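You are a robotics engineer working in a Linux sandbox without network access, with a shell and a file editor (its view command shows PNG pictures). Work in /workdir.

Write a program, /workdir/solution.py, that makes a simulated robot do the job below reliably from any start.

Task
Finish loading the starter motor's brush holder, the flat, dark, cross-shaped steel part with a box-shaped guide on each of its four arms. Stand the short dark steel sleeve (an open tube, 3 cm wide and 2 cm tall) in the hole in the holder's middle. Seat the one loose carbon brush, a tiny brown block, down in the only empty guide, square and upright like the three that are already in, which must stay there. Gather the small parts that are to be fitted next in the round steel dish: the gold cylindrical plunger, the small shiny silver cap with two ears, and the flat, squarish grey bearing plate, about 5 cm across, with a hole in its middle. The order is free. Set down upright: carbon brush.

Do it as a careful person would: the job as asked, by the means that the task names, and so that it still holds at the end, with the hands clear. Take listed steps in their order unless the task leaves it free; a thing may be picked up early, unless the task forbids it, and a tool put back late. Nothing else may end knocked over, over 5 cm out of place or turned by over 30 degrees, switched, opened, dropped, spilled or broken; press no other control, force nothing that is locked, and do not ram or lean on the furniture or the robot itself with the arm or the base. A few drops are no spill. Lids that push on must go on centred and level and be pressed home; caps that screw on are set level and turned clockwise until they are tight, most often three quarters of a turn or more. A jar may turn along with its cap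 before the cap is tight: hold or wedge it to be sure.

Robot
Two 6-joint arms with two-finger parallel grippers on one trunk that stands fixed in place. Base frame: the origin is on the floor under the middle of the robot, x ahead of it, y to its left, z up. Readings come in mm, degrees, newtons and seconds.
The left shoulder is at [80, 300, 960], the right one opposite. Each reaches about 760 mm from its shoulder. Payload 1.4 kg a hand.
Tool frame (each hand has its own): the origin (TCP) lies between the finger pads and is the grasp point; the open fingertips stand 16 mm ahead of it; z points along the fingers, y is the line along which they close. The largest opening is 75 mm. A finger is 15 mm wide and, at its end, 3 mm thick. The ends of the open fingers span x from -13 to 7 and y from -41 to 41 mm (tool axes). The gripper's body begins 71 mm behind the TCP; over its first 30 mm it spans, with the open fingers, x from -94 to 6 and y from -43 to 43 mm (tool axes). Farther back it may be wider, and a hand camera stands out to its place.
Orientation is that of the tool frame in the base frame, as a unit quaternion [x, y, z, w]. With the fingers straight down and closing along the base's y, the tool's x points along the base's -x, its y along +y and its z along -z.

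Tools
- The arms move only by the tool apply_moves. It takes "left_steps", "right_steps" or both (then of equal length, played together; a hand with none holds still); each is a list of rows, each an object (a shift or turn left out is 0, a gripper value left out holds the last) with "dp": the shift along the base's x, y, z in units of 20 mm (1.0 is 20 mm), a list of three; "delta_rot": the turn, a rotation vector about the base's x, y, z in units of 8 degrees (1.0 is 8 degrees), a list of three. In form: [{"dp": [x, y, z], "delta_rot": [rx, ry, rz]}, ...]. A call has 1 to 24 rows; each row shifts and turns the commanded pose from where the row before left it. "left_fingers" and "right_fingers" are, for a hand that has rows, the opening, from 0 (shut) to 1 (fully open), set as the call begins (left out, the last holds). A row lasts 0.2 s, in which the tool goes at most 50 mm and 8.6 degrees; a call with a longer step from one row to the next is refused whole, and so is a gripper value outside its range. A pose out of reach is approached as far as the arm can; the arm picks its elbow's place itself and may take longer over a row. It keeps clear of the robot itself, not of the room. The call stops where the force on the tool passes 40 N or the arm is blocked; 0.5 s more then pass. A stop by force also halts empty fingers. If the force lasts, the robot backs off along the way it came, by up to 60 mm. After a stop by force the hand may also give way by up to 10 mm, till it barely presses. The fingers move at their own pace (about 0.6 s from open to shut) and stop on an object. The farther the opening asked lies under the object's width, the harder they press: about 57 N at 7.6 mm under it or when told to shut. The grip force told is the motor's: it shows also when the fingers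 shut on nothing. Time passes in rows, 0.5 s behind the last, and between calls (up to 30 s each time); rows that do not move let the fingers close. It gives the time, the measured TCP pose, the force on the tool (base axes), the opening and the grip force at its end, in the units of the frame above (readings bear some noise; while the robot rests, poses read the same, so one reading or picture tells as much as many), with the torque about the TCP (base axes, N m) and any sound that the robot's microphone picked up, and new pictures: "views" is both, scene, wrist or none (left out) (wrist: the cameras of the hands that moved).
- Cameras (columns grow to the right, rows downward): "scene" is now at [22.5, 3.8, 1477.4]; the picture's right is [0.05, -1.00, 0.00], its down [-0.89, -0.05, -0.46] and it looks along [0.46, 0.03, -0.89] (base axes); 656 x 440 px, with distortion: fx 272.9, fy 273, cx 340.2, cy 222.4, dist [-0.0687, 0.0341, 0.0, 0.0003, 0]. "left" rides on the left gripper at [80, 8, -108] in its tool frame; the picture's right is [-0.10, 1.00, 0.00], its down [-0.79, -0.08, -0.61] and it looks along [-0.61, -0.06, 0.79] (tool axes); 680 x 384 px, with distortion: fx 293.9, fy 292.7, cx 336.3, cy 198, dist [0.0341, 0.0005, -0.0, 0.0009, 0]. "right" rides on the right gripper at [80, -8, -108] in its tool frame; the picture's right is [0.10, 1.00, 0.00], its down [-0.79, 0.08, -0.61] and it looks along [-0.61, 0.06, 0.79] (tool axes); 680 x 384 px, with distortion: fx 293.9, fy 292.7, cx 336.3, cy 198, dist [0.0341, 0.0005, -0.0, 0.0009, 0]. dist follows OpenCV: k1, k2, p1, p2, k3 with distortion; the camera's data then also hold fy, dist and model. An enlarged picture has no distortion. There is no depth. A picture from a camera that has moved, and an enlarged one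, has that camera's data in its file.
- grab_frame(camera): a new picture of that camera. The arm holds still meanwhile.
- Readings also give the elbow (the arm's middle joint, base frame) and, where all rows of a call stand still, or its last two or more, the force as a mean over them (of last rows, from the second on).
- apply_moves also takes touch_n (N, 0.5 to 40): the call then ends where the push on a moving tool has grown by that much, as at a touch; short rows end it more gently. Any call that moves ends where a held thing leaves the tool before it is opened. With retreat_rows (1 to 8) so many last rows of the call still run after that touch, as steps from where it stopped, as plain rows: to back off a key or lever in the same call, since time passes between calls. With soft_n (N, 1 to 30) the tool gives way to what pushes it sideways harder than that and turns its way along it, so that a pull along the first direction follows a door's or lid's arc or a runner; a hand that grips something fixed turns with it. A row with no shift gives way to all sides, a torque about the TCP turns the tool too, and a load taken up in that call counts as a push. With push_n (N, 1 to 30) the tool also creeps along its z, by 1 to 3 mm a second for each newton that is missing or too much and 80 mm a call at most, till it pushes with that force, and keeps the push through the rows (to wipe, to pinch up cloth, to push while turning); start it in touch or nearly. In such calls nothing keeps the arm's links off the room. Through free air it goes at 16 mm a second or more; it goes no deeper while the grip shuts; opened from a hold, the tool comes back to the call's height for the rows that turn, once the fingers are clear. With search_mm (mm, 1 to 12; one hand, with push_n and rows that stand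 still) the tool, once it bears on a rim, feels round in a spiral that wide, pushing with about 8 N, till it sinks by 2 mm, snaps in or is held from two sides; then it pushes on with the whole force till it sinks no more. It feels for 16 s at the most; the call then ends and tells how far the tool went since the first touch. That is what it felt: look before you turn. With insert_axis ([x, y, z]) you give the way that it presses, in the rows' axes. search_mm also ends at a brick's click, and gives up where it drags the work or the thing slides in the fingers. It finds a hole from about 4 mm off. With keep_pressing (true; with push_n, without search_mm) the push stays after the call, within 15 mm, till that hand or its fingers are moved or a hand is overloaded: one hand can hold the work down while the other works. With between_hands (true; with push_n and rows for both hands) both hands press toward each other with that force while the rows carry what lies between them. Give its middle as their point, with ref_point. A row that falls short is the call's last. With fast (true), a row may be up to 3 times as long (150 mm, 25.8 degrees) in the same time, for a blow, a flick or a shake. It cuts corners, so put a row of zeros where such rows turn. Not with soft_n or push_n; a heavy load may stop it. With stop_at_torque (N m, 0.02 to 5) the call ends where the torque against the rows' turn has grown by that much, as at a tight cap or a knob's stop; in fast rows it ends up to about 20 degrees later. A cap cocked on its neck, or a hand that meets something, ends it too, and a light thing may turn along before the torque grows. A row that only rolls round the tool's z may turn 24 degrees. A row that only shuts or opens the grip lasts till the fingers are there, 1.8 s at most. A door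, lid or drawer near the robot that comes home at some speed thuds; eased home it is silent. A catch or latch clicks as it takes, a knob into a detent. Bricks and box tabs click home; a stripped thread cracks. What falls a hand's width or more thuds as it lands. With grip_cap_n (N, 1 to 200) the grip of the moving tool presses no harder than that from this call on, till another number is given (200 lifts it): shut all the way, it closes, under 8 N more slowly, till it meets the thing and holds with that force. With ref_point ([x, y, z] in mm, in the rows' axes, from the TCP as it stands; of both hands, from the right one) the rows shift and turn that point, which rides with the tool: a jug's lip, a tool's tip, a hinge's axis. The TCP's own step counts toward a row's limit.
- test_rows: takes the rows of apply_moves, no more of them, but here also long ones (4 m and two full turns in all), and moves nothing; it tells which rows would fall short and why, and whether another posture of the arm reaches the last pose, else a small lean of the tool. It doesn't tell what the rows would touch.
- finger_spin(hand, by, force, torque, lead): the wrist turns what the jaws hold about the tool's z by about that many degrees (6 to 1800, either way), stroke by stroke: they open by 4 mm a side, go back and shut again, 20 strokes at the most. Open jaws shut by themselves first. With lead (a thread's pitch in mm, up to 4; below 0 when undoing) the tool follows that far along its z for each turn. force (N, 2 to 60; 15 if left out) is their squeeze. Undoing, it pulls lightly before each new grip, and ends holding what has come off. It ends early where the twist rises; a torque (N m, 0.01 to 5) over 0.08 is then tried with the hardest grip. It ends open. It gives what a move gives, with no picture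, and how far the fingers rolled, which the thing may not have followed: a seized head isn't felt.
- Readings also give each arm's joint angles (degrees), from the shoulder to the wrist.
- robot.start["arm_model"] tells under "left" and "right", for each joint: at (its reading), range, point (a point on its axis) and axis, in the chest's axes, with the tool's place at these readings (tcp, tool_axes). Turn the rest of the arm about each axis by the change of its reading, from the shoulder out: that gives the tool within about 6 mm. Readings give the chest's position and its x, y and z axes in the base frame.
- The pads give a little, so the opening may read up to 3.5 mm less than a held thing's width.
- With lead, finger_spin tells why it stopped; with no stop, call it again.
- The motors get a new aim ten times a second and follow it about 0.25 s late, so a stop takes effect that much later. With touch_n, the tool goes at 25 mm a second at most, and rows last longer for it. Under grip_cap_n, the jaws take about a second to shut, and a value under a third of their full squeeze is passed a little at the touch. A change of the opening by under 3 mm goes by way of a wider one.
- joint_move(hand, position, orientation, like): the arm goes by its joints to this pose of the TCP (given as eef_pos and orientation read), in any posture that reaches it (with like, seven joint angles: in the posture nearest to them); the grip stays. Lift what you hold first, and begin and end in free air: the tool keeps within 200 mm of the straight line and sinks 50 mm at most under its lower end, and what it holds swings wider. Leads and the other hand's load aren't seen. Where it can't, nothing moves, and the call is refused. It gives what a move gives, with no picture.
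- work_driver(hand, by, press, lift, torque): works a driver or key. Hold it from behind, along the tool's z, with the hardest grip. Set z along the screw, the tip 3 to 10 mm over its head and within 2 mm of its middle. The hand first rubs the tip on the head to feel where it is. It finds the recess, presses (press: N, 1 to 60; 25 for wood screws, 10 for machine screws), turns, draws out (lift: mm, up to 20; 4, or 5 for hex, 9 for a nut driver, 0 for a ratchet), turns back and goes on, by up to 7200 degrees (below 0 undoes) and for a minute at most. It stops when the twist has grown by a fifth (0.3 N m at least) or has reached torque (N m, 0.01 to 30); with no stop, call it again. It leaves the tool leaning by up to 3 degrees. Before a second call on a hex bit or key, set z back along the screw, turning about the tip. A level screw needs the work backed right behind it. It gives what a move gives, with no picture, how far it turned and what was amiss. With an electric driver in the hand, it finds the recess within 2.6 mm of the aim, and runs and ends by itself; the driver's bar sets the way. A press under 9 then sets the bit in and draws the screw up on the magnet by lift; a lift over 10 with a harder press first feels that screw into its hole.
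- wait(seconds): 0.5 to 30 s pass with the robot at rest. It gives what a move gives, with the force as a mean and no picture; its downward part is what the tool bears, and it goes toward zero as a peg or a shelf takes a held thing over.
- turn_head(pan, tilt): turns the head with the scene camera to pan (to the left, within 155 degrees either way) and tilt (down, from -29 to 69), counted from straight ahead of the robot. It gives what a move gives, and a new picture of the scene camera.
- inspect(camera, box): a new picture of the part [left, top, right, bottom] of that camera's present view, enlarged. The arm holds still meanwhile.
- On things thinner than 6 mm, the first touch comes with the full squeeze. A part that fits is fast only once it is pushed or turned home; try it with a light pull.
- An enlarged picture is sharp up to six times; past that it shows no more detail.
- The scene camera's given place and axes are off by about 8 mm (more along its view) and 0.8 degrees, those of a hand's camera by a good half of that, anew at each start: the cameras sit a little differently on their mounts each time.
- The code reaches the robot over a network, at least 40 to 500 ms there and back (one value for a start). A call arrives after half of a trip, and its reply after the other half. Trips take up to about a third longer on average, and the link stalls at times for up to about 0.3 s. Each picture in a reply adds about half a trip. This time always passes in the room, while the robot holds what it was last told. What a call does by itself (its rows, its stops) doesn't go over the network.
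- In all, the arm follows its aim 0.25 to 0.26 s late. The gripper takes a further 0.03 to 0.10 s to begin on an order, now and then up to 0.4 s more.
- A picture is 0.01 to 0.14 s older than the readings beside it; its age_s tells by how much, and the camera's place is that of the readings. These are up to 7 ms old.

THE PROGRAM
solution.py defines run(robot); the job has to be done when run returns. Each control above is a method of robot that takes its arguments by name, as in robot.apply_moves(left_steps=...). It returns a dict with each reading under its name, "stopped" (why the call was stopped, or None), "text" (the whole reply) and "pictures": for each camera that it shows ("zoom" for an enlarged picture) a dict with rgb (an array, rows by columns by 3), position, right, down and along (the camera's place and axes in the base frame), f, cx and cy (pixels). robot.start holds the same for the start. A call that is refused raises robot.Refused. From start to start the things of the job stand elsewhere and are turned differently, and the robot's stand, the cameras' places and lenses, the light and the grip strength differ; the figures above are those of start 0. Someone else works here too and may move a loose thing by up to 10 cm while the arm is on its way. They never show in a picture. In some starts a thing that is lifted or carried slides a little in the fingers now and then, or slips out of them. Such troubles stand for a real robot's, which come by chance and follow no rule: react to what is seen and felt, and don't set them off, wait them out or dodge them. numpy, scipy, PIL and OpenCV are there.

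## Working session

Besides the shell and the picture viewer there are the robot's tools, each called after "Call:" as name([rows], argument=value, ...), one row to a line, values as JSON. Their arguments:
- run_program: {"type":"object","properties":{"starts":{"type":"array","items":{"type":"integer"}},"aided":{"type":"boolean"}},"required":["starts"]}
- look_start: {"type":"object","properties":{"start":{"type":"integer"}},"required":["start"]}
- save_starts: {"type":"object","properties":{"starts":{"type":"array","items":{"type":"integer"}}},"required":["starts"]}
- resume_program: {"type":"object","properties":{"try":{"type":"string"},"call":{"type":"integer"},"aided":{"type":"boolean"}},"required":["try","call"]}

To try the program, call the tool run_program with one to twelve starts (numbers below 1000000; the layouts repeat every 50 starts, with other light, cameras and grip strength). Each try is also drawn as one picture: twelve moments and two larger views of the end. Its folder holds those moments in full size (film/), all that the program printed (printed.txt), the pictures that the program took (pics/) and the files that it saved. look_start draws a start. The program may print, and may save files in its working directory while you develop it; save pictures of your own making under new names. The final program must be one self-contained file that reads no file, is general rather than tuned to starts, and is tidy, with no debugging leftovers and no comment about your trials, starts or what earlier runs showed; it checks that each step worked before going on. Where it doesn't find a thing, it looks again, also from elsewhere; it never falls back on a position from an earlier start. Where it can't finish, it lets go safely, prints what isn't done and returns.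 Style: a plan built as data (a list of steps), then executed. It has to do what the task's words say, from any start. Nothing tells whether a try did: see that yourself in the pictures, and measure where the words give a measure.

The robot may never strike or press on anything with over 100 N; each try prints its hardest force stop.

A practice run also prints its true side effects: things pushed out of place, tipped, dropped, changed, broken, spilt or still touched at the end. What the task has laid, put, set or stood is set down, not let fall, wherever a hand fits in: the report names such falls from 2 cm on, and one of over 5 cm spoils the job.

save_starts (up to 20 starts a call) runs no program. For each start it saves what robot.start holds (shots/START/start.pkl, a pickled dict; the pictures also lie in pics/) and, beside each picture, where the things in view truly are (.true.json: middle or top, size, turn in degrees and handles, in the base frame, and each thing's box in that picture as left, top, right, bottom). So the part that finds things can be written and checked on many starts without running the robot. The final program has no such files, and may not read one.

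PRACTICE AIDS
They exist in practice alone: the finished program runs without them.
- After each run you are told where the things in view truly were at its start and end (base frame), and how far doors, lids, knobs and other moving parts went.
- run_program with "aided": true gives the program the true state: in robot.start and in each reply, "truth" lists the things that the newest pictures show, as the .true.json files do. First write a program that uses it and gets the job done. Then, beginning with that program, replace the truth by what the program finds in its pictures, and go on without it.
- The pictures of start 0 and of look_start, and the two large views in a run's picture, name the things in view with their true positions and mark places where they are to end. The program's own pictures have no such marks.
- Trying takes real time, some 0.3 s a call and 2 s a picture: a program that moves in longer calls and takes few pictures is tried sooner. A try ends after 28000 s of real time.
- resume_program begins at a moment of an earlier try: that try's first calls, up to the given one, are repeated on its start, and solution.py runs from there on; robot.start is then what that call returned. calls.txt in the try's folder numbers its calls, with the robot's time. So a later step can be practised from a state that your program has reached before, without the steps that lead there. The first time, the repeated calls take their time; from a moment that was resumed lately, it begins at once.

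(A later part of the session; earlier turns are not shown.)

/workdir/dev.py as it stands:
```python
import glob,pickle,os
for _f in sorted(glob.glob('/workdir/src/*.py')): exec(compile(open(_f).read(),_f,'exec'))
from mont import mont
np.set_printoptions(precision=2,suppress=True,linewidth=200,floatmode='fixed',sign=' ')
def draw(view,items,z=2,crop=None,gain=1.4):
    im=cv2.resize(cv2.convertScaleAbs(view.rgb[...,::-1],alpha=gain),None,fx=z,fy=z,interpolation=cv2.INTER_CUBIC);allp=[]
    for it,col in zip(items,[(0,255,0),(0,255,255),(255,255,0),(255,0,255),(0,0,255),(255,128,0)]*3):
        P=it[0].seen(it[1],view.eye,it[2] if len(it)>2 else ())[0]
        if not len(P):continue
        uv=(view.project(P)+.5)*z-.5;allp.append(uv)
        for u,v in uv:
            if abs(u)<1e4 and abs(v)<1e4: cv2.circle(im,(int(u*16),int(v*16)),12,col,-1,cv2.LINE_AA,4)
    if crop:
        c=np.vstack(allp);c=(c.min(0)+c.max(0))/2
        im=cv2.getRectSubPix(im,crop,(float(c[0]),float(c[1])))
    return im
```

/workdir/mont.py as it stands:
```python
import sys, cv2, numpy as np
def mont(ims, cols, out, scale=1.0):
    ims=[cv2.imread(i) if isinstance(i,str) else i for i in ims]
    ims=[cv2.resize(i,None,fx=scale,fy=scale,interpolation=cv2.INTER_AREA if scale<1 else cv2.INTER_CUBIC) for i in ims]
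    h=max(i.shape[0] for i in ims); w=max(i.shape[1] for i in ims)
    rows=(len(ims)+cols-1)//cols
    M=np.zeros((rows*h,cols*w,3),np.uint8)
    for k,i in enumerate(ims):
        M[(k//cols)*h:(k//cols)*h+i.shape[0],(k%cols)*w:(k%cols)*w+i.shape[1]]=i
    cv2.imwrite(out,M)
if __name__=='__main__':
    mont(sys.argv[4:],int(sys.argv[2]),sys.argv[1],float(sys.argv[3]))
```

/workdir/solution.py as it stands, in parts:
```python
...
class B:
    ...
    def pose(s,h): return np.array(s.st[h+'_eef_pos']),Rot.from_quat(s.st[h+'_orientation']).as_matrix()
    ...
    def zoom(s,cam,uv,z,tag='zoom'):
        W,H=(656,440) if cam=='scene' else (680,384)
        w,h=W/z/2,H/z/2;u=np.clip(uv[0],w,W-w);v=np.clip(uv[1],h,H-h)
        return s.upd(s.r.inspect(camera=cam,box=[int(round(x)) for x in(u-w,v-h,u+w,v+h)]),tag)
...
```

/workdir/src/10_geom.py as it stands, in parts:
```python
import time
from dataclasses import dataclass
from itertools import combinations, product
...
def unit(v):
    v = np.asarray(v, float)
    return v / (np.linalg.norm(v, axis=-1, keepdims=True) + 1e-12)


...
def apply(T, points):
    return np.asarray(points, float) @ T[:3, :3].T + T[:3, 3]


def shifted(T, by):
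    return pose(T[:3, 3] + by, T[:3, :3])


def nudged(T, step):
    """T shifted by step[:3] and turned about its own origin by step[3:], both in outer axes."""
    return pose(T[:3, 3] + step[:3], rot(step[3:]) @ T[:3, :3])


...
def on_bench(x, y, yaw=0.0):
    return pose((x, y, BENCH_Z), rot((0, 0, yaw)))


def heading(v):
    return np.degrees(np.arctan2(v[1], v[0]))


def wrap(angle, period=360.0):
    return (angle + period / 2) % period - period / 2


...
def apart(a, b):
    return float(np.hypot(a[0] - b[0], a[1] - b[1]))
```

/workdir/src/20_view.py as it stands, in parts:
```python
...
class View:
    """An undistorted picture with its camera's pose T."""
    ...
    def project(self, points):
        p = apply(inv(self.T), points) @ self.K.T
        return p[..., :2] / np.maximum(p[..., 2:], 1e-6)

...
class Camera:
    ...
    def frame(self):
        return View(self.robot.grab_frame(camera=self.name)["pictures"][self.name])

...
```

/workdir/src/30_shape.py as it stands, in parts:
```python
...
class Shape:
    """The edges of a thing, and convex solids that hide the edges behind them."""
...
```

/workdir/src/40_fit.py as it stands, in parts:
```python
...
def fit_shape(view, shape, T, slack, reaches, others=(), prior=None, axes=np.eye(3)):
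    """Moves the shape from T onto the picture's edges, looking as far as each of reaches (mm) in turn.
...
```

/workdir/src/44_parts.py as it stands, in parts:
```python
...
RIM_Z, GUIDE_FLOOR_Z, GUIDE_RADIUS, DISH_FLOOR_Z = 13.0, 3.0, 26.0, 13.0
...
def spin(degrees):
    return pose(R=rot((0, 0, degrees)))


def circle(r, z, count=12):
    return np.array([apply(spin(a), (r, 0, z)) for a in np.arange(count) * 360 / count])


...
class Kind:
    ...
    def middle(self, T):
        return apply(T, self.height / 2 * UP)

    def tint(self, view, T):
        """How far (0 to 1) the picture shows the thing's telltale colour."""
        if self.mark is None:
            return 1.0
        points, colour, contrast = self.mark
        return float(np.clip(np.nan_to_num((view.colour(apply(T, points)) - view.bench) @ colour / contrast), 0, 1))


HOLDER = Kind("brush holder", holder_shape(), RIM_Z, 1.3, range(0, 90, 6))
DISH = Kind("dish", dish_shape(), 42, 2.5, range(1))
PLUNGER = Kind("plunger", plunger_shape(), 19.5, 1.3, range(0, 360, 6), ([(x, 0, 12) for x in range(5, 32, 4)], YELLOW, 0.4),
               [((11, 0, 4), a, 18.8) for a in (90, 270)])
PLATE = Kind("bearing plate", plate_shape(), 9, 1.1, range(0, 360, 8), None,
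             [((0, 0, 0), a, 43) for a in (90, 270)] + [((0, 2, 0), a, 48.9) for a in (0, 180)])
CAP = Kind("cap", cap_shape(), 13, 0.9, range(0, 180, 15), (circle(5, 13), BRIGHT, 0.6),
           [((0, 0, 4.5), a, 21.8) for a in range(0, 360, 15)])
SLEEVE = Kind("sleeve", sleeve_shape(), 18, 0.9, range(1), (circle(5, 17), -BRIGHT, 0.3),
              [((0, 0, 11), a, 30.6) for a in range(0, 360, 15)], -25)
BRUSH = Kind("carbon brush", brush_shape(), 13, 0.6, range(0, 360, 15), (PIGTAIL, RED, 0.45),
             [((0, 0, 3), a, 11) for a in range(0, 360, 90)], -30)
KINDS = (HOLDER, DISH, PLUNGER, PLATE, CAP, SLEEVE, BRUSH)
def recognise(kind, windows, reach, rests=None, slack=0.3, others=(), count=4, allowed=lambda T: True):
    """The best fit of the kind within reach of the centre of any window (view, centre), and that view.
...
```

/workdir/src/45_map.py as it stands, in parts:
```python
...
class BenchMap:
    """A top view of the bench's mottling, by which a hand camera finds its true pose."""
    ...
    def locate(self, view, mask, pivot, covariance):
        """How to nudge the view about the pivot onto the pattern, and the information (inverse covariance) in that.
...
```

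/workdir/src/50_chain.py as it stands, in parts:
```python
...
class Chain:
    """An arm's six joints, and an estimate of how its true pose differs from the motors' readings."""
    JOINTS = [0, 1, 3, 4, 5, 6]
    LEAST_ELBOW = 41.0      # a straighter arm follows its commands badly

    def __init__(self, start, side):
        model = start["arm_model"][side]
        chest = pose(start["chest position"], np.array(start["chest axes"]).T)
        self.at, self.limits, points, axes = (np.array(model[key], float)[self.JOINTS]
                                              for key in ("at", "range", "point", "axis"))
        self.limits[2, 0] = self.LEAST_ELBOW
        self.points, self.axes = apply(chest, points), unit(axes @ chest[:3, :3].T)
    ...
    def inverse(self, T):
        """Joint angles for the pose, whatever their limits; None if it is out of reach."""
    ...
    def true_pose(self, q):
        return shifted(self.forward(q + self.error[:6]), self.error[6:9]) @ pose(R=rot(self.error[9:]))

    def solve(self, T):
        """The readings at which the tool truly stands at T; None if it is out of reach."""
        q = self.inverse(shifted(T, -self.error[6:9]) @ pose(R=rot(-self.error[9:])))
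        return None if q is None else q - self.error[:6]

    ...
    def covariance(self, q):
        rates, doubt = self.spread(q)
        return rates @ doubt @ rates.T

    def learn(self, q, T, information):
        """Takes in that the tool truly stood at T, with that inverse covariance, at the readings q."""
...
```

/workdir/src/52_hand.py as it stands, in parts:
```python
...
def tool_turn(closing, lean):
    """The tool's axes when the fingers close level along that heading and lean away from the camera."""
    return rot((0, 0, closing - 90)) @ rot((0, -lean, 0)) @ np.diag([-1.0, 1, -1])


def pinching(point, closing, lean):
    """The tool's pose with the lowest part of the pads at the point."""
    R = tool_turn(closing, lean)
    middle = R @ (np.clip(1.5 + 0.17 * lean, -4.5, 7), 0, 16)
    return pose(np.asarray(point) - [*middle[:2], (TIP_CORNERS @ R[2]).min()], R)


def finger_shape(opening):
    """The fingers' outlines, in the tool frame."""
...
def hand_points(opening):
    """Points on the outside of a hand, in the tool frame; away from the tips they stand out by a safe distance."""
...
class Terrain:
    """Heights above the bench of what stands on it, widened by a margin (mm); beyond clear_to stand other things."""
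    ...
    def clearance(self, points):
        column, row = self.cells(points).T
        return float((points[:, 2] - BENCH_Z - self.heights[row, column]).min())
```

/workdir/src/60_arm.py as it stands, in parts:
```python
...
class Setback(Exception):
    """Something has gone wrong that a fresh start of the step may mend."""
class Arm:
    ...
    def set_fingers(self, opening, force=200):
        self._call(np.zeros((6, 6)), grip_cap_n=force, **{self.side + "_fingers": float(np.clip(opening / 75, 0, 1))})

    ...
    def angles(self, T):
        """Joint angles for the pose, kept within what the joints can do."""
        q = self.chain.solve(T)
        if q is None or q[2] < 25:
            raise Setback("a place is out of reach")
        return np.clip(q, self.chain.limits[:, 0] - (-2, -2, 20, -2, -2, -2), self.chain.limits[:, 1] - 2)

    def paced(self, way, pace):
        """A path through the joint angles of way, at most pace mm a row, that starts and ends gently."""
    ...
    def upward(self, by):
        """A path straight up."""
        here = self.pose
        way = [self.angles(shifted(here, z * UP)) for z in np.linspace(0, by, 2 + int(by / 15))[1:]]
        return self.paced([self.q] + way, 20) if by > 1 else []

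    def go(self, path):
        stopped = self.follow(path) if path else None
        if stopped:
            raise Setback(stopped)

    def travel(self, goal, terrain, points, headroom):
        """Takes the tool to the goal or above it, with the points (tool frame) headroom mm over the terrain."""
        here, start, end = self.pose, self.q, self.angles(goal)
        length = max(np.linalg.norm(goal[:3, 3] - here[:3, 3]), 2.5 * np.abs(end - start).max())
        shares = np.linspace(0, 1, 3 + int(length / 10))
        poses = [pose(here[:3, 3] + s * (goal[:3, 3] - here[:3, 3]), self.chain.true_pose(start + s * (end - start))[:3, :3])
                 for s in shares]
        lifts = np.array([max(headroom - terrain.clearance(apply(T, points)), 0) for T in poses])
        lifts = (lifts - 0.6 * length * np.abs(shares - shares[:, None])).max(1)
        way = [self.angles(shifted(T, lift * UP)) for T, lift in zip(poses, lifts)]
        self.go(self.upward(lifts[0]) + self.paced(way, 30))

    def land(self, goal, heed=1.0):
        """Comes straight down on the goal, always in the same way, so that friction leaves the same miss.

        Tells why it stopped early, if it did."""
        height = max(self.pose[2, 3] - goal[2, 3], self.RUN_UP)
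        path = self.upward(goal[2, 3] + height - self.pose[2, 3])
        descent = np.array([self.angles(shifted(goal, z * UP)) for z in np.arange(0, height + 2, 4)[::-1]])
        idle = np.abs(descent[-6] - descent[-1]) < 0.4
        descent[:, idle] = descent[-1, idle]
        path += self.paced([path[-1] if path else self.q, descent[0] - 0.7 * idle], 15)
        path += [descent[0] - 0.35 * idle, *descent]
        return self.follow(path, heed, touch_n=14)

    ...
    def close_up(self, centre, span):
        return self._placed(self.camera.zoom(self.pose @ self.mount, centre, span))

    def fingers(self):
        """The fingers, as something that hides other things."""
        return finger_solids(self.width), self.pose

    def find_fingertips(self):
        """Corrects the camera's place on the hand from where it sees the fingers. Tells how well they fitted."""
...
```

```bash
cd /workdir && cat > src/70_shop.py <<'E'

# ---------------------------------------------------------------- what is known of the bench

class Workshop:
    """The arms, the head, and where the things stand."""
    TILES = [(x, y) for x, row in ((390, (-375, -125, 125, 375)), (590, (-400, -133, 133, 400))) for y in row]

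    def __init__(self, robot):
        self.robot = robot
        self.arms = [Arm(robot, side) for side in ("left", "right")]
        self.head, self.head_pose, self.head_error = Camera(robot, "scene"), None, np.eye(4)
        self.places, self.map, self.clear_to = {}, None, 1000.0

    def terrain(self, margin, without=None):
        return Terrain({kind: T for kind, T in self.places.items() if kind is not without}, self.clear_to, margin)

    def move_empty(self, arm, goal, headroom=30):
        arm.travel(goal, self.terrain(20), hand_points(arm.width), headroom)

    def park(self, but=None):
        """Takes the arms out of the way, and out of the head's view of the bench."""
        for arm in self.arms:
            if arm is not but and np.linalg.norm(gap(arm.pose, arm.home)) > 40:
                self.move_empty(arm, arm.home, 60 if self.places else 120)

    # ---- with the head

    def head_view(self, centre, span=280):
        view = self.head.zoom(self.head_pose @ self.head_error, [*centre[:2], BENCH_Z], span)
        view.T = view.told @ self.head_error
        return view

    def survey(self):
        """Maps the bench and finds the things on it."""
        self.park()
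        self.head_pose = View(self.robot.turn_head(pan=0, tilt=55)["pictures"]["scene"]).told
        tiles = [(self.head_view(centre), centre) for centre in self.TILES]
        self.level_head(tiles)
        for view, _ in tiles:
            view.T = view.told @ self.head_error
        self.map = BenchMap([view for view, _ in tiles])
        for kind in KINDS:
            self.spot(kind, tiles)

    def level_head(self, tiles):
        """Corrects the head camera's height and tilt by the holder, which is flat and of known size."""
        fit, _ = recognise(HOLDER, quarters(tiles), 70, count=2)
        if fit.score < 0.25:
            raise Setback("the brush holder is not to be seen")
        view = self.head_view(fit.p, 200)
        fit = fit_shape(view, HOLDER.shape, fit.T, (20, 20, 15, 1, 1, 5), (1.5, 1, 1, 1, 0.7, 0.7, 0.7, 0.7))
        righting = pose(view.eye, rot(np.degrees(np.cross(fit.T[:3, 2], UP)))) @ pose(-view.eye)
        righting[2, 3] += BENCH_Z - apply(righting, fit.p)[2]
        self.head_error = inv(view.told) @ righting @ view.T
        note("head", fit.score, gap(view.told @ self.head_error, view.told))  #dbg

    def spot(self, kind, tiles):
        """Finds the thing on the bench in those of the head's pictures, if they show it."""
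        def free(T):
            return all(apart(T[:3, 3], at[:3, 3]) > 0.9 * other.radius for other, at in self.places.items() if other is not kind)

        fit, view = recognise(kind, quarters(tiles), 70, count=4 if kind is BRUSH else 2, allowed=free)
        note("spot", kind.name, round(fit.score, 2), fit.p, round(fit.yaw), versus(self, kind, fit.T))  #dbg
        if fit.score < 0.25:
            return False
        if kind is HOLDER:
            fit.T = min((fit.T @ spin(a) for a in (0, 90, 180, 270)), key=lambda T: brush_signs(view, T))
        if kind is DISH:
            fit.T = on_bench(*fit.p[:2], heading(min((fit.p - arm.chain.points[0] for arm in self.arms), key=np.linalg.norm)))
        self.places[kind] = fit.T
        self.clear_to = max(apply(T, other.bulk)[:, 0].max() for other, T in self.places.items()) + 25
        return True

    def find(self, kind):
        """Looks for the thing with the head: round where it was last, then all over the bench."""
        self.park()
        last = self.places.pop(kind, None)
        for centres in ([last[:2, 3]] if last is not None else [], self.TILES):
            if centres and self.spot(kind, [(self.head_view(centre), centre) for centre in centres]):
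                return
        raise Setback(f"the {kind.name} is not to be seen")

    # ---- with a hand's camera

    def calibrate(self, arm):
        """Finds the camera's place on the hand, and the arm's errors, over the near part of the bench."""
        if not arm.calibrated:
            x, y = self.places[HOLDER][0, 3] - 90, np.sign(arm.home[1, 3])
            for across, closing in ((330, 90), (170, 90 + 40 * y)):
                self.move_empty(arm, pose((x, across * y, BENCH_Z + 85), tool_turn(closing, 0)))
                arm.calibrated = arm.calibrated or arm.find_fingertips() > 0.35
                self.take_bearings(arm)

    def take_bearings(self, arm, load=None):
        """Learns where the hand truly is from the bench's pattern; load is the kind of thing that it holds."""
        view = arm.frame()
        mask = np.zeros(view.size[::-1], np.uint8)
        mask[6:-6, 8:-8] = 1
        hand = hand_points(arm.width)
        covered = [apply(arm.pose, hand[hand[:, 0] < 20])]
        covered += [apply(T, kind.bulk * (1.1, 1.1, 1)) for kind, T in self.places.items()]
        for points in covered:
            points = points[apply(inv(view.T), points)[:, 2] > 10]
            if len(points) > 2:
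                cv2.fillConvexPoly(mask, cv2.convexHull(np.clip(view.project(points), -5e3, 5e3).astype(np.int32)), 0)
        T = arm.pose
        found = self.map.locate(view, mask, T[:3, 3], arm.chain.covariance(arm.q))
        if found is not None:
            arm.chain.learn(arm.q, nudged(T, found[0]), found[1])
        note("  bearings", arm.side[0], *((gap(arm.pose, T), np.round(self.map.stats)) if found else ("FAILED",)))  #dbg
        view.T = arm.pose @ arm.mount
        return view

    def sight(self, arm, kind, reach, hidden_by=(), turns=None):
        """Fits the thing in a close-up, within reach mm of where it should be. Tells whether it is there."""
        T = self.places[kind]
        view = arm.close_up(kind.middle(T), 1.7 * (kind.radius + reach))
        rise = T[2, 3] - BENCH_Z
        turns = turns or ((0,) if len(kind.headings) == 1 else range(0, 360, 15) if kind is BRUSH else (0, -7, 7))
        rests = [pose((0, 0, rise * (rise > 2.5)), rot((0, 0, heading(T[:3, 0]) + turn))) for turn in turns]
        others = [arm.fingers()] + [(other.shape, self.places[other]) for other in hidden_by]
        fit, _ = recognise(kind, [(view, T[:3, 3])], reach, rests, 1.0, others)
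        note("  sight", kind.name, round(fit.score, 2), round(fit.shown), gap(fit.T, T), versus(self, kind, fit.T))  #dbg
        show(view, kind.name, (kind.shape, fit.T if fit.score else T, others))  #dbg
        if fit.score < 0.25:
            return False
        self.places[kind] = fit.T
        return True


def quarters(tiles):
    return [(view, (x + dx, y + dy)) for view, (x, y) in tiles for dx, dy in product((-50, 50), (-65, 65))]


def brush_signs(view, holder):
    """How much of a brush's copper lead shows in the guide on the holder's x axis."""
    seat = holder @ pose((GUIDE_RADIUS, 0, GUIDE_FLOOR_Z))
    return max(BRUSH.tint(view, seat @ spin(a)) for a in (0, 90, 180, 270))
E
cat > src/75_route.py <<'E'

# ---------------------------------------------------------------- choosing how to hold a thing and where to put it

PICK_SPARE, RELEASE_SPARE = 14.0, 7.0       # mm by which the fingers stand open round a thing
LEANS = (-35, -30, -20, -10, 0, 10, 20, 30, 38, 45)


@dataclass
class Grasp:
    arm: Arm
    tool: np.ndarray        # the tool's pose in the thing's frame
    width: float
    cost: float


@dataclass
class Seat:
    """A pose for a thing, in the frame of its base (None for the bench)."""
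    base: Kind
    offset: np.ndarray
    cost: float = 0.0

    def place(self, places):
        return self.offset if self.base is None else places[self.base] @ self.offset


def over_rim(tool):
    """The tool's pose, raised till the fingertips stay above the holder's guides."""
    return shifted(tool, max(BENCH_Z + RIM_Z + 0.3 - apply(tool, TIP_CORNERS)[:, 2].min(), 0) * UP)


class Router:
    """Finds the grasp and the seat that suit the arms best."""

    def __init__(self, shop, kind):
        self.shop, self.kind = shop, kind
        self.terrain = shop.terrain(4, without=kind)
        self.hands = {opening: hand_points(opening) for _, _, width in kind.pinches
                      for opening in (width + PICK_SPARE, width + RELEASE_SPARE)}
        self.grasps = [Grasp(arm, pinching(point, closing, lean), width, abs(lean - kind.lean) / 60)
                       for arm in shop.arms for point, closing, width in kind.pinches for lean in LEANS]

    def strain(self, grasp, tool, spare):
        """Grows as the joints near their limits on coming down there; infinite if the hand doesn't get there."""
        chain = grasp.arm.chain
        if apart(tool[:3, 3], chain.points[0]) > 700:
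            return np.inf
        room = chain.room(chain.solve(tool))
        if room < 3 or self.terrain.clearance(apply(tool, self.hands[grasp.width + spare])) < -1.5:
            return np.inf
        room = min(room, chain.room(chain.solve(shifted(tool, 50 * UP))) + 10)
        return np.inf if room < 3 else 4 * np.exp(-room / 8)

    def picking(self, grasp, T):
        return self.strain(grasp, T @ grasp.tool, PICK_SPARE)

    def placing(self, grasp, seat):
        tool, cost = seat.place(self.shop.places) @ grasp.tool, seat.cost
        if seat.base is HOLDER:
            tool = over_rim(tool)
            if self.kind is BRUSH:      # closing across the guide centres the brush where the fit is tight
                cost += 2 * abs(tool[:3, 1] @ self.shop.places[HOLDER][:3, 0])
        return cost + self.strain(grasp, tool, RELEASE_SPARE)

    def best_pair(self, priced, seats):
        """The least cost, and its grasp and seat, from (cost, grasp) pairs."""
        best = np.inf, None, None
        for (price, grasp), seat in sorted(product(priced, seats), key=lambda pair: pair[0][0] + pair[1].cost):
            if price + seat.cost >= best[0] - 0.1:
                break
            cost = price + self.placing(grasp, seat)
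            if cost < best[0]:
                best = cost, grasp, seat
        return best

    def route(self, seats):
        """A grasp and one of the seats; or a seat on the bench, if it is better to take the thing anew from there."""
        T = self.shop.places[self.kind]
        picks = []
        for grasp in self.grasps:
            detour = np.linalg.norm(gap(T @ grasp.tool, grasp.arm.pose)[3:]) / 100
            picks.append((grasp.cost + self.picking(grasp, T) + 0.3 * min(detour, 1), grasp))
        picks = sorted((pick for pick in picks if pick[0] < np.inf), key=lambda pick: pick[0])
        if not picks:
            raise Setback(f"no hand gets at the {self.kind.name}")
        best = self.best_pair(picks, seats)
        if best[0] > 2.0:
            best = min(best, self.relay(picks, seats), key=lambda route: route[0])
        if best[0] == np.inf:
            raise Setback(f"no hand gets the {self.kind.name} to its place")
        note("route", self.kind.name, round(best[0], 2), best[1].arm.side, "lean", round(np.degrees(np.arcsin(-best[1].tool[2, 0]))), "closing", round(heading((T @ best[1].tool)[:3, 1])), best[2].base and best[2].base.name, best[2].offset[:3, 3])  #dbg
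        return best[1:]

    def relay(self, picks, seats):
        stride = max(len(self.kind.pinches) // 2, 1) if len(self.kind.pinches) > 4 else 1
        seconds = [grasp for k, grasp in enumerate(self.grasps) if k // len(LEANS) % stride == 0]
        seconds = sorted(((self.best_pair([(grasp.cost, grasp)], seats)[0], grasp) for grasp in seconds), key=lambda s: s[0])
        firsts = [(price - grasp.cost, grasp) for price, grasp in picks[:4] + picks[4::max(len(picks) // 6, 1)]]
        best = np.inf, None, None
        for seat in self.bench_seats():
            onward = 1.0 + min(price + self.picking(grasp, seat.offset) for price, grasp in seconds[:5])
            if onward + seat.cost < best[0]:
                cost, grasp, _ = self.best_pair(firsts, [seat])
                if onward + cost < best[0]:
                    best = onward + cost, grasp, seat
        return best

    def bench_seats(self):
        """Free places among the things, the nearest to this one first."""
        spots = np.array([T[:2, 3] for T in self.shop.places.values()])
        hull = ConvexHull(spots).equations
        terrain, here = self.shop.terrain(self.kind.radius + 22, without=self.kind), self.shop.places[self.kind][:2, 3]
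        grid = product(*(np.arange(lo, hi, 35) for lo, hi in zip(spots.min(0), spots.max(0))))
        free = [p for p in grid if (hull @ (*p, 1)).max() < 25 and terrain.clearance(np.array([(*p, BENCH_Z)])) >= 0]
        return [Seat(None, on_bench(*p, yaw), apart(p, here) / 600)
                for p in sorted(free, key=lambda p: apart(p, here)) for yaw in range(0, 360, 30)]
E
cat > src/80_skill.py <<'E'

# ---------------------------------------------------------------- picking up and setting down

GRIP_N = 20


class Carry:
    """One hand taking one thing from where it is to a seat."""

    def __init__(self, shop, kind):
        self.shop, self.kind = shop, kind
        self.grasp = self.arm = self.seat = self.hold = None

    def reach_for(self, seats):
        """Brings a hand above the thing, and settles grasp and seat by what its camera sees there."""
        shop, kind = self.shop, self.kind
        looked = False
        for _ in range(5):
            self.grasp, self.seat = Router(shop, kind).route(seats(shop, kind))
            self.arm = arm = self.grasp.arm
            hover = shifted(shop.places[kind] @ self.grasp.tool, (kind.height + 14) * UP)
            if looked and np.all(np.abs(gap(hover, arm.pose)) < 12):
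                return
            shop.park(but=arm)
            if not arm.calibrated:
                shop.calibrate(arm)
            arm.set_fingers(self.grasp.width + PICK_SPARE)
            shop.move_empty(arm, hover, 14)
            arm.land(shifted(hover, max(arm.pose[2, 3] - hover[2, 3] - 30, 0) * UP))
            shop.take_bearings(arm)
            looked = shop.sight(arm, kind, 14)
            if not looked:
                shop.find(kind)
        raise Setback(f"the {kind.name} is not where it seemed to be")

    def take(self):
        """Comes down round the thing and grips it."""
        shop, kind, arm = self.shop, self.kind, self.arm
        goal = shop.places[kind] @ self.grasp.tool
        press = 2.0 * (kind is PLATE)
        arm.land(shifted(goal, (kind.height + 4) * UP))
        for _ in range(4):
            stopped = arm.land(shifted(goal, -press * UP), 0 if press else 0.5)
            miss = gap(arm.pose, goal)
            note("  take miss", miss, stopped)  #dbg
            if np.hypot(*miss[:2]) < 2.0 and abs(miss[2]) < 1.5:
                break
        arm.set_fingers(0, GRIP_N)
        self.hold = self.squared(inv(arm.pose) @ shop.places[kind])
        note("  width", arm.width, self.grasp.width)  #dbg
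        self.check_grip()
        arm.go(arm.upward(22))
        self.look_at_load()

    def squared(self, hold):
        """The thing's pose in the hand, once the pads have centred it and turned it flat against them."""
        planned = inv(self.grasp.tool)
        step = gap(hold, planned)
        return nudged(planned, step * (1, 0, 1, 0, 1, 0))

    def check_grip(self):
        if not -4 < self.arm.width - self.grasp.width < 2:
            raise Setback(f"the {self.kind.name} is not properly between the fingers")

    def look_at_load(self):
        """Finds how the thing now sits in the fingers."""
        kind, arm = self.kind, self.arm
        self.check_grip()
        view = arm.close_up(kind.middle(arm.pose @ self.hold), 2 * kind.radius + 14)
        T, others = arm.pose @ self.hold, [arm.fingers()]
        along = unit(np.cross(arm.pose[:3, 1], UP))
        axes = np.array([along, np.cross(UP, along), UP]).T
        fit = max((fit_shape(view, kind.shape, shifted(T, offset * along), (3, 1, 0.5, 0.4, 1.5, 0.4),
                             kind.grain * np.array([2, 1.4, 1, 0.7, 0.5]), others, T, axes)
                   for offset in (0, -1.5, 1.5, -3, 3)), key=lambda fit: fit.score)
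        note("  load", kind.name, round(fit.score, 2), round(fit.shown), gap(inv(arm.pose) @ fit.T, self.hold), arm.width, versus(self.shop, kind, fit.T))  #dbg
        show(view, "held " + kind.name, (kind.shape, fit.T, others))  #dbg
        if fit.score > 0.25:
            self.hold = inv(arm.pose) @ fit.T
        self.shop.places[kind] = arm.pose @ self.hold

    def goal(self, lift=0.0):
        """The tool's pose at which it lets go, or at which the thing is lift mm above its base's top."""
        T = self.seat.place(self.shop.places)
        tool = T @ inv(self.hold)
        if lift:
            base = self.seat.base
            top = BENCH_Z if base is None else self.shop.places[base][2, 3] + base.height
            return shifted(tool, (top + lift - T[2, 3]) * UP)
        return over_rim(tool) if self.seat.base is HOLDER else shifted(tool, -1.5 * UP)

    def look_at_seat(self, reach):
        shop, arm, base = self.shop, self.arm, self.seat.base
        shop.places[self.kind] = arm.pose @ self.hold
        shop.take_bearings(arm)
        if base is not None and not shop.sight(arm, base, reach, [self.kind]):
            raise Setback(f"the {base.name} is not where it was")
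        self.look_at_load()

    def bring(self):
        """Carries the thing to its seat and lowers it there."""
        shop, kind, arm = self.shop, self.kind, self.arm
        points = np.vstack([hand_points(arm.width), apply(self.hold, kind.bulk)])
        arm.travel(self.goal(14), shop.terrain(14, without=kind), points, 12)
        arm.land(self.goal(14))
        self.look_at_seat(14)
        if self.seat.base is not HOLDER:
            arm.land(self.goal(), 0)
            note("  put miss", gap(arm.pose, self.goal()))  #dbg
            return
        for _ in range(4):
            arm.land(self.goal(6))
            self.look_at_seat(4)
            for tries in range(2, 6):
                arm.land(self.goal(6), 1 / tries)
                miss = gap(arm.pose, self.goal(6))
                note("  hover miss", miss)  #dbg
                if np.hypot(*miss[:2]) < 0.7:
                    break
            stopped = arm.land(self.goal(), 0)
            miss = gap(arm.pose, self.goal())
            note("  insert miss", miss, stopped)  #dbg
            self.look_at_seat(4)
            miss = gap(arm.pose, self.goal())
            note("  seen miss", miss)  #dbg
            if np.hypot(*miss[:2]) < 1.6 and miss[2] < 1.8:
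                return
        raise Setback(f"the {kind.name} doesn't go in")

    def let_go(self):
        """Opens the fingers, draws the hand up, and looks at what it left."""
        shop, kind, arm = self.shop, self.kind, self.arm
        arm.set_fingers(self.grasp.width + RELEASE_SPARE, GRIP_N)
        T = arm.pose @ self.hold
        shop.places[kind] = pose([*T[:2, 3], self.seat.place(shop.places)[2, 3]], rot((0, 0, heading(T[:3, 0]))))
        self.hold = None
        arm.go(arm.upward(30))
        base = self.seat.base
        return shop.sight(arm, kind, 6, [base] if base else [], (0, -7, 7))
E
cat > src/85_plan.py <<'E'

# ---------------------------------------------------------------- the job

def guide_seats(shop, kind):
    return [Seat(HOLDER, pose((GUIDE_RADIUS, 0, GUIDE_FLOOR_Z)) @ spin(a)) for a in (0, 180)]


def bore_seats(shop, kind):
    return [Seat(HOLDER, spin(a)) for a in range(0, 360, 15)]


def dish_seats(slot):
    """Free places on the dish's floor, as near to the slot as may be."""
    def seats(shop, kind):
        terrain, found = shop.terrain(3, without=kind), []
        spots = sorted((p for p in product(range(-32, 33, 4), repeat=2) if np.hypot(*p) < 34), key=lambda p: apart(p, slot))
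        body = np.vstack([kind.bulk * share for share in (0.3, 0.6, 1.0)])
        for yaw in range(0, 360, 20):
            for spot in spots:
                seat = Seat(DISH, pose((*spot, DISH_FLOOR_Z)) @ spin(yaw), apart(spot, slot) / 20)
                if terrain.clearance(apply(seat.place(shop.places), body)) > -3:
                    found.append(seat)
                    break
        return found
    return seats


@dataclass
class Step:
    words: str
    kind: Kind
    base: Kind
    seats: callable


PLAN = (
    Step("lay the bearing plate in the dish", PLATE, DISH, dish_seats((-22, -17))),
    Step("lay the cap in the dish", CAP, DISH, dish_seats((30, -14))),
    Step("lay the plunger in the dish", PLUNGER, DISH, dish_seats((0, 31))),
    Step("seat the carbon brush in the empty guide", BRUSH, HOLDER, guide_seats),
    Step("stand the sleeve in the holder's middle", SLEEVE, HOLDER, bore_seats),
)


def run(robot):
    robot = Recorder(robot)  #dbg
    shop = Workshop(robot)
    shop.survey()
    for step in PLAN:
        for _ in range(3):
            carry = Carry(shop, step.kind)
            try:
                carry.reach_for(step.seats)
                carry.take()
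                carry.bring()
                seen = carry.let_go()
                if carry.seat.base is step.base:
                    note("DONE", step.words, seen, loud=True)  #dbg
                    break
            except Setback as trouble:
                note("SETBACK", step.words, trouble, loud=True)  #dbg
                if carry.arm:
                    carry.arm.set_fingers(carry.grasp.width + PICK_SPARE)
                    carry.arm.go(carry.arm.upward(30))
                shop.find(step.kind)
                shop.find(step.base)
    shop.park()
E
cat > src/90_dbg.py <<'E'

import pickle, os, traceback
np.set_printoptions(precision=2,suppress=True,linewidth=250,floatmode='fixed',sign=' ')
DBG=dict(n=0,truth={},log=[],lines=[],t0=time.time(),pics=0,on=False)
TRUE_NAME=dict(zip(KINDS,['brush holder','steel parts dish','solenoid plunger','bearing plate','shaft cap','keeper sleeve','worn carbon brush']))
def note(*a,quiet=False,loud=False):
    s=f"{DBG['n']:3d} "+' '.join(str(x) for x in a if x is not None and not (isinstance(x,str) and not x))
    DBG['lines'].append(s)
    if loud or (not DBG['on'] and not quiet): print(s)
def show(view,tag,*items):
    if not DBG['on']: return
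    im=cv2.resize(cv2.convertScaleAbs(view.rgb[...,::-1],alpha=1.3),None,fx=1.5,fy=1.5,interpolation=cv2.INTER_CUBIC)
    for it,col in zip(items,[(0,255,0),(0,255,255),(255,255,0),(255,0,255)]*3):
        P=it[0].seen(it[1],view.eye,it[2] if len(it)>2 else ())[0]
        for u,v in (view.project(P)+.5)*1.5-.5 if len(P) else ():
            if abs(u)<1e4 and abs(v)<1e4: cv2.circle(im,(int(u*16),int(v*16)),14,col,-1,cv2.LINE_AA,4)
    cv2.putText(im,f"{DBG['n']} {tag}",(5,25),0,.9,(255,255,0),2)
    cv2.imwrite(f"o{DBG['n']:03d}_{tag.replace(' ','_')}.jpg",im)
def versus(shop,kind,T):
    t=DBG['truth'].get(TRUE_NAME[kind])
    if not t or 'centre' not in t: return ''
    return f"| true-est {np.r_[np.array(t['centre'][:2])-T[:2,3],t['foot_top_z'][0]-T[2,3],wrap(t.get('yaw',0)-heading(T[:3,0]))]}"
class Recorder:
    def __init__(self,robot):
        self.r=robot;self.start=robot.start;self.Refused=robot.Refused;self.keep('start',{},robot.start)
    def keep(self,name,kw,r):
        for t in r.get('truth') or []: DBG['truth'][t['name']]=t
        r=dict(r)
        if r.get('pictures'):
            DBG['pics']+=1
            r['pictures']={k:dict(p,rgb=cv2.imencode('.png',np.ascontiguousarray(p['rgb']))[1]) for k,p in r['pictures'].items()}
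        DBG['log'].append((name,kw,r))
    def __getattr__(self,name):
        def call(**kw):
            r=getattr(self.r,name)(**kw);DBG['n']+=1;self.keep(name,kw,r);return r
        return call
_run=run
def run(robot):
    DBG.update(on=True,n=0,log=[],lines=[],truth={},t0=time.time(),pics=0)
    try: _run(robot)
    except Exception: note('CRASH',traceback.format_exc()[-900:],loud=True)
    finally:
        note('calls',DBG['n'],'pics',DBG['pics'],'wall',round(time.time()-DBG['t0']),'cpu',round(time.process_time()),loud=True)
        open('notes.txt','w').write('\n'.join(DBG['lines'])+'\n');pickle.dump(DBG['log'],open('log.pkl','wb'))
E
cat > build.py <<'E'
import glob,sys
final='final' in sys.argv
out=''
for f in sorted(glob.glob('/workdir/src/*.py')):
    if final and 'dbg' in f: continue
    out+=''.join(l for l in open(f) if not (final and '#dbg' in l)).rstrip('\n')+'\n\n'
out=out.rstrip('\n')+'\n'
if final: out=out.replace('import time\n','')
for a in sys.argv[1:]:
    if a.endswith('.py'): out+='\n'+open(a).read()
compile(out,'solution.py','exec');open('/workdir/solution.py','w').write(out);print(out.count('\n'),'lines')
E
sed -i 's/LEAST_ELBOW = 41.0 /LEAST_ELBOW = 37.0 /' src/50_chain.py; sed -i 's/^RIM_Z, GUIDE_FLOOR_Z, GUIDE_RADIUS, DISH_FLOOR_Z = .*/RIM_Z, GUIDE_FLOOR_Z, GUIDE_RADIUS, DISH_FLOOR_Z = 13, 3, 26, 13/' src/44_parts.py
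python build.py
cat > fake.py <<'E'
# offline dry run: ideal arm, true places, no pictures -> tests planner and motion code
from dev import *
import json,sys
class Fake:
    class Refused(Exception):pass
    def __init__(s,S):
        s.start=S;s.T={h:pose(S[h+'_eef_pos'],Rotation.from_quat(S[h+'_orientation']).as_matrix()) for h in('left','right')};s.w={h:75 for h in s.T};s.rows=0;s.calls=0;s.held=0
        s.C={h:Chain(S,h) for h in s.T};s.min3=99
    def apply_moves(s,**kw):
        h='left' if 'left_steps' in kw else 'right';assert 1<=len(kw[h+'_steps'])<=24;s.calls+=1
        for r in kw[h+'_steps']:
            st=np.r_[np.array(r['dp'])*20,np.array(r['delta_rot'])*8];assert np.linalg.norm(st[:3])<=50 and np.linalg.norm(st[3:])<=8.6
            s.T[h]=nudged(s.T[h],st);s.rows+=1;q=s.C[h].inverse(s.T[h]);s.min3=min(s.min3,q[2])
        if h+'_fingers' in kw:s.w[h]=kw[h+'_fingers']*75 or s.held
        return {h+'_eef_pos':s.T[h][:3,3],h+'_orientation':Rotation.from_matrix(s.T[h][:3,:3]).as_quat(),h+'_gripper_width':s.w[h],'stopped':None}
def truth(n):
    tr={}
    for f in glob.glob(f'shots/{n}/pics/*.true.json'):
        J=json.load(open(f));J=J if isinstance(J,list) else J.get('things',J)
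        for x in J:tr[x['name']]=x
    return tr
if __name__=='__main__':
  Arm.PLAY=Arm.PLAY*0
  Workshop.take_bearings=lambda *a:None;Workshop.sight=lambda *a:True;Carry.look_at_load=lambda s:None;Workshop.calibrate=lambda *a:None
  lines=[];globals()['note']=None
  import dev
  dev.note=lambda *a,**k:lines.append(a) if a[0]=='route' else None
  for n in map(int,sys.argv[1:]):
    S=pickle.load(open(f'shots/{n}/start.pkl','rb'));tr=truth(n)
    if any(TRUE_NAME[k] not in tr for k in KINDS):print(n,'not all shown');continue
    R=Fake(S);shop=Workshop(R);shop.park();t=time.time();out=[]
    for k in KINDS:x=tr[TRUE_NAME[k]];shop.places[k]=on_bench(*x['centre'][:2],x.get('yaw',0))
    p=shop.places[DISH][:3,3];shop.places[DISH]=on_bench(*p[:2],heading(min((p-a.chain.points[0] for a in shop.arms),key=np.linalg.norm)))
    shop.clear_to=max(apply(T,o.bulk)[:,0].max() for o,T in shop.places.items())+25
    for step in PLAN:
        for _ in range(3):
            c=Carry(shop,step.kind)
            try:
                c.reach_for(step.seats);R.held=c.grasp.width;c.take();c.bring();c.let_go();a=lines[-1]
                out.append(f"{a[1].split()[-1][:5]}:{a[3][0]}{a[5]}/{a[2]:.1f}"+('' if c.seat.base else '>'))
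                if c.seat.base:break
            except Setback as e:out.append('!'+str(e));break
    print(n,*out,f'| {R.calls}c {R.rows}r j3>{R.min3:.0f} {time.time()-t:.0f}s')
E
python fake.py 0 1 2 3 5 17 23
```

```text
1491 lines
0 plate:l0/0.2 cap:r45/1.1 plung:l20/0.5 brush:r0/0.7 sleev:r-20/0.2 | 77c 963r j3>48 3s
1 plate:l30/1.2 cap:r45/2.8> cap:l45/1.0 plung:l38/0.8 brush:r45/2.6> !a place is out of reach sleev:r38/1.2 | 88c 1075r j3>32 4s
2 plate:l20/0.6 cap:l38/0.8 plung:l20/0.6 brush:r-30/0.8 !a place is out of reach | 64c 763r j3>41 2s
3 plate:l30/0.8 cap:r45/1.1 plung:r45/1.9> plung:l38/0.7 brush:r10/0.9 sleev:r-20/0.3 | 96c 1205r j3>44 3s
5 plate:l20/0.7 cap:r30/0.7 plung:l30/0.7 brush:r0/0.6 sleev:r-20/0.2 | 76c 959r j3>41 2s
17 plate:l30/0.7 !no hand gets at the cap plung:l38/0.7 !a place is out of reach sleev:r30/1.1 | 62c 780r j3>52 2s
23 not all shown
```

```bash
cd /workdir && python - <<'E'
s=open('src/60_arm.py').read()
a=s.index('    def travel');b=s.index('    def land')
s=s[:a]+'''    def travel(self, goal, terrain, points, headroom):
        """Takes the tool to the goal or above it, with the points (tool frame) headroom mm over the terrain."""
        here, start, end = self.pose, self.q, self.angles(goal)
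        length = max(np.linalg.norm(goal[:3, 3] - here[:3, 3]), 2.5 * np.abs(end - start).max(), 1.0)
        shares = np.linspace(0, 1, 3 + int(length / 10))
        swung = [self.chain.true_pose(start + share * (end - start)) for share in shares]
        line = here[:3, 3] + shares[:, None] * (goal[:3, 3] - here[:3, 3])
        for straightness in (1.0, 0.7, 0.35, 0.0):
            poses = [shifted(T, (p - T[:3, 3]) * (straightness, straightness, 1)) for T, p in zip(swung, line)]
            lifts = np.array([max(headroom - terrain.clearance(apply(T, points)), 0) for T in poses])
            lifts = (lifts - 0.6 * length * np.abs(shares - shares[:, None])).max(1)
            poses = [shifted(T, lift * UP) for T, lift in zip(poses, lifts)]
            if all(q is not None and q[2] > min(start[2], end[2], 48) - 6 for q in map(self.chain.solve, poses)):
                break
        self.go(self.upward(lifts[0]) + self.paced([self.angles(T) for T in poses], 30))

'''+s[b:]
open('src/60_arm.py','w').write(s)
s=open('src/75_route.py').read()
s=s.replace("abs(lean - kind.lean) / 60)","((lean - kind.lean) / 45) ** 2)")
s=s.replace("38, 45)","37, 43, 48)")
open('src/75_route.py','w').write(s)
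E
cat > t16.py <<'E'
from fake import *
S=pickle.load(open(f'shots/17/start.pkl','rb'));tr=truth(17)
for n,x in tr.items():print(n,x.get('centre'),x.get('size'))
c=Chain(S,'right');p=tr['shaft cap']['centre']
for l in (37,43,48,52):
  T=pinching((p[0],p[1],804.5),90+heading(np.array(p[:2])-(60,-300)),l);P=apply(T,hand_points(36));print(l,c.solve(T),c.solve(shifted(T,50*UP)),P[:,0].max()-p[0],P[P[:,2].argmin()],P[-12:,2].min())
E
python t16.py; python fake.py 1 2 17
```

```text
keeper sleeve [434.0, 23.0, 809.0] [30.0, 30.0, 18.0]
bore of the brush holder None [33.0, 33.0]
worn carbon brush [450.0, -49.0, 807.0] [11.0, 12.0, 14.0]
right brush guide None [20.0, 14.0]
solenoid plunger [451.0, 189.0, 809.0] [72.0, 19.0, 19.0]
dish None [94.0, 94.0]
shaft cap [666.0, -19.0, 807.0] [39.0, 27.0, 13.0]
bearing plate [488.0, 313.0, 804.0] [50.0, 43.0, 9.0]
steel parts dish [602.0, 172.0, 821.0] [150.0, 146.0, 42.0]
carbon brush [570.0, -24.0, 810.0] [14.0, 12.0, 14.0]
brush holder [570.0, -50.0, 806.0] [74.0, 74.0, 13.0]
scrap of emery cloth [762.0, -115.0, 806.0] None
37 None None 58.26295651804571 [673.57 -35.33 804.50] 831.589295891778
43 [24.87 78.44 22.14 36.41 89.99 -0.00] None 45.935729459879894 [673.57 -35.33 804.50] 817.1349374825813
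48 [24.87 67.47 47.04 17.48 89.99 -0.00] [24.87 65.13 40.21 26.65 89.99 -0.00] 35.45583835364289 [673.57 -35.33 804.50] 804.9771142919236
52 [24.87 63.62 57.35  7.02 89.99 -0.00] [24.87 59.88 52.96 15.15 89.99 -0.00] 26.993647197943346 [ 551.49 -102.96  795.24] 795.2437933484434
1 plate:l30/1.1 cap:r48/2.7> cap:l43/1.1 plung:l37/0.9 brush:r48/2.5> brush:r-35/1.1 sleev:r30/2.0 | 103c 1255r j3>32 3s
2 plate:l20/0.4 cap:l30/1.0 plung:l20/0.5 brush:r-35/0.7 sleev:r-35/0.6 | 74c 911r j3>41 2s
17 plate:l30/0.7 !a place is out of reach plung:l30/0.8 brush:r-35/1.4 sleev:r-35/1.3 | 64c 798r j3>41 2s
```

```bash
cd /workdir && cat > e7.py <<'E'
def _run(robot):
    robot=Recorder(robot);shop=Workshop(robot);shop.park()
    L,R=shop.arms
    shop.head_pose = View(robot.turn_head(pan=0, tilt=55)["pictures"]["scene"]).told
    R.set_fingers(30)
    for p,R_ in (((400,-60,1010),tool_turn(90,45)),((400,-120,1010),tool_turn(0,-20))):
        shop.move_empty(R,pose(p,R_))
        c=apply(R.pose,(60,0,-90))
        v=shop.head.zoom(shop.head_pose,c,170)
        shop.move_empty(L,pose((330,140,1000),tool_turn(0,40)))
        L.close_up(c,200)
        note('R',list(R.pose.ravel()))
    shop.park()
E
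python build.py e7.py
```

```text
1509 lines
```

Call:
run_program(starts=[17])

```text
start 17: the program ran to its end; ended at 43 s after 14 calls; force stops 0; side effects: none; picture: runs/010_start17/film.png
truly, at the start (base frame, mm): keeper sleeve middle [434.0, 23.0, 809.0], turned 22.0 degrees; bore of the brush holder top [570.0, -50.0, 800.0], turned -90.0 degrees; worn carbon brush middle [450.0, -49.0, 807.0], turned 150.0 degrees; right brush guide top [570.0, -76.0, 803.0], turned -90.0 degrees; solenoid plunger middle [451.0, 189.0, 809.0], turned -82.0 degrees; dish top [602.0, 172.0, 814.0], turned -171.0 degrees; shaft cap middle [666.0, -19.0, 807.0], turned 21.0 degrees; bearing plate middle [488.0, 313.0, 804.0], turned 41.0 degrees; steel parts dish middle [602.0, 172.0, 821.0], turned -171.0 degrees; carbon brush middle [545.0, -50.0, 810.0], turned -90.0 degrees; brush holder middle [570.0, -50.0, 806.0], turned -90.0 degrees; carbon brush middle [596.0, -50.0, 810.0], turned -90.0 degrees; carbon brush middle [570.0, -24.0, 810.0], turned -90.0 degrees; scrap of emery cloth middle [762.0, -115.0, 806.0], its own corners [[746.0, -72.0, 805.0], [742.0, -157.0, 807.0], [779.0, -158.0, 806.0], [782.0, -74.0, 807.0]], 94% lying open
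truly, at the end (base frame, mm): keeper sleeve middle [434.0, 23.0, 809.0], turned 22.0 degrees; bore of the brush holder top [570.0, -50.0, 800.0], turned -90.0 degrees; worn carbon brush middle [450.0, -49.0, 807.0], turned 150.0 degrees; right brush guide top [570.0, -76.0, 803.0], turned -90.0 degrees; solenoid plunger middle [451.0, 189.0, 809.0], turned -82.0 degrees; dish top [602.0, 172.0, 814.0], turned -171.0 degrees; shaft cap middle [666.0, -19.0, 807.0], turned 21.0 degrees; bearing plate middle [488.0, 313.0, 804.0], turned 41.0 degrees; steel parts dish middle [602.0, 172.0, 821.0], turned -171.0 degrees
truly, parts that move: spring coil slides from 0 (shut) to 5 (open) mm: 0 at the start, 0 to 0 on the way, 0 at the end
 14 calls 14 pics 6 wall 26 cpu 1
```

```bash
cd /workdir && cat >> dev.py <<'E'
def load(run):
    d=sorted(glob.glob(f'/workdir/runs/{run}*'))[0];L=pickle.load(open(d+'/log.pkl','rb'))
    for n,kw,r in L:
        for p in (r.get('pictures') or {}).values():p['rgb']=cv2.imdecode(p['rgb'],1)
    return L
E
cat > t17.py <<'E'
from dev import *
L=load('010_start17');ims=[]
box=Shape(2);box.box((66,-22,-122),(94,6,-94))
for n,kw,r in L:
    if 'right_eef_pos' in r:T=pose(r['right_eef_pos'],Rotation.from_quat(r['right_orientation']).as_matrix())
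    if n=='inspect':
        v=View(r['pictures']['zoom']);im=draw(v,[(box,T),(finger_shape(30),T)],z=1);ims.append(cv2.copyMakeBorder(im,0,440-im.shape[0],0,680-im.shape[1],0))
cv2.imwrite('v/a.png',np.vstack([np.hstack(ims[:2]),np.hstack(ims[2:])]))
E
python t17.py
```

```text
Traceback (most recent call last):
  File "/workdir/t17.py", line 7, in <module>
    v=View(r['pictures']['zoom']);im=draw(v,[(box,T),(finger_shape(30),T)],z=1);ims.append(cv2.copyMakeBorder(im,0,440-im.shape[0],0,680-im.shape[1],0))
                                                                                           ~~~~~~~~~~~~~~~~~~^^^^^^^^^^^^^^^^^^^^^^^^^^^^^^^^^^^^^^^^^^
cv2.error: OpenCV(4.12.0) /io/opencv/modules/core/src/copy.cpp:1160: error: (-215:Assertion failed) top >= 0 && bottom >= 0 && left >= 0 && right >= 0 && _src.dims() <= 2 in function 'copyMakeBorder'
```

```bash
cd /workdir && sed -i 's/ims.append(cv2.copyMakeBorder.*$/print(im.shape);ims.append(cv2.resize(im,(680,440)))/' t17.py && python t17.py
```

```text
(444, 656, 3)
(385, 680, 3)
(444, 656, 3)
(385, 680, 3)
```

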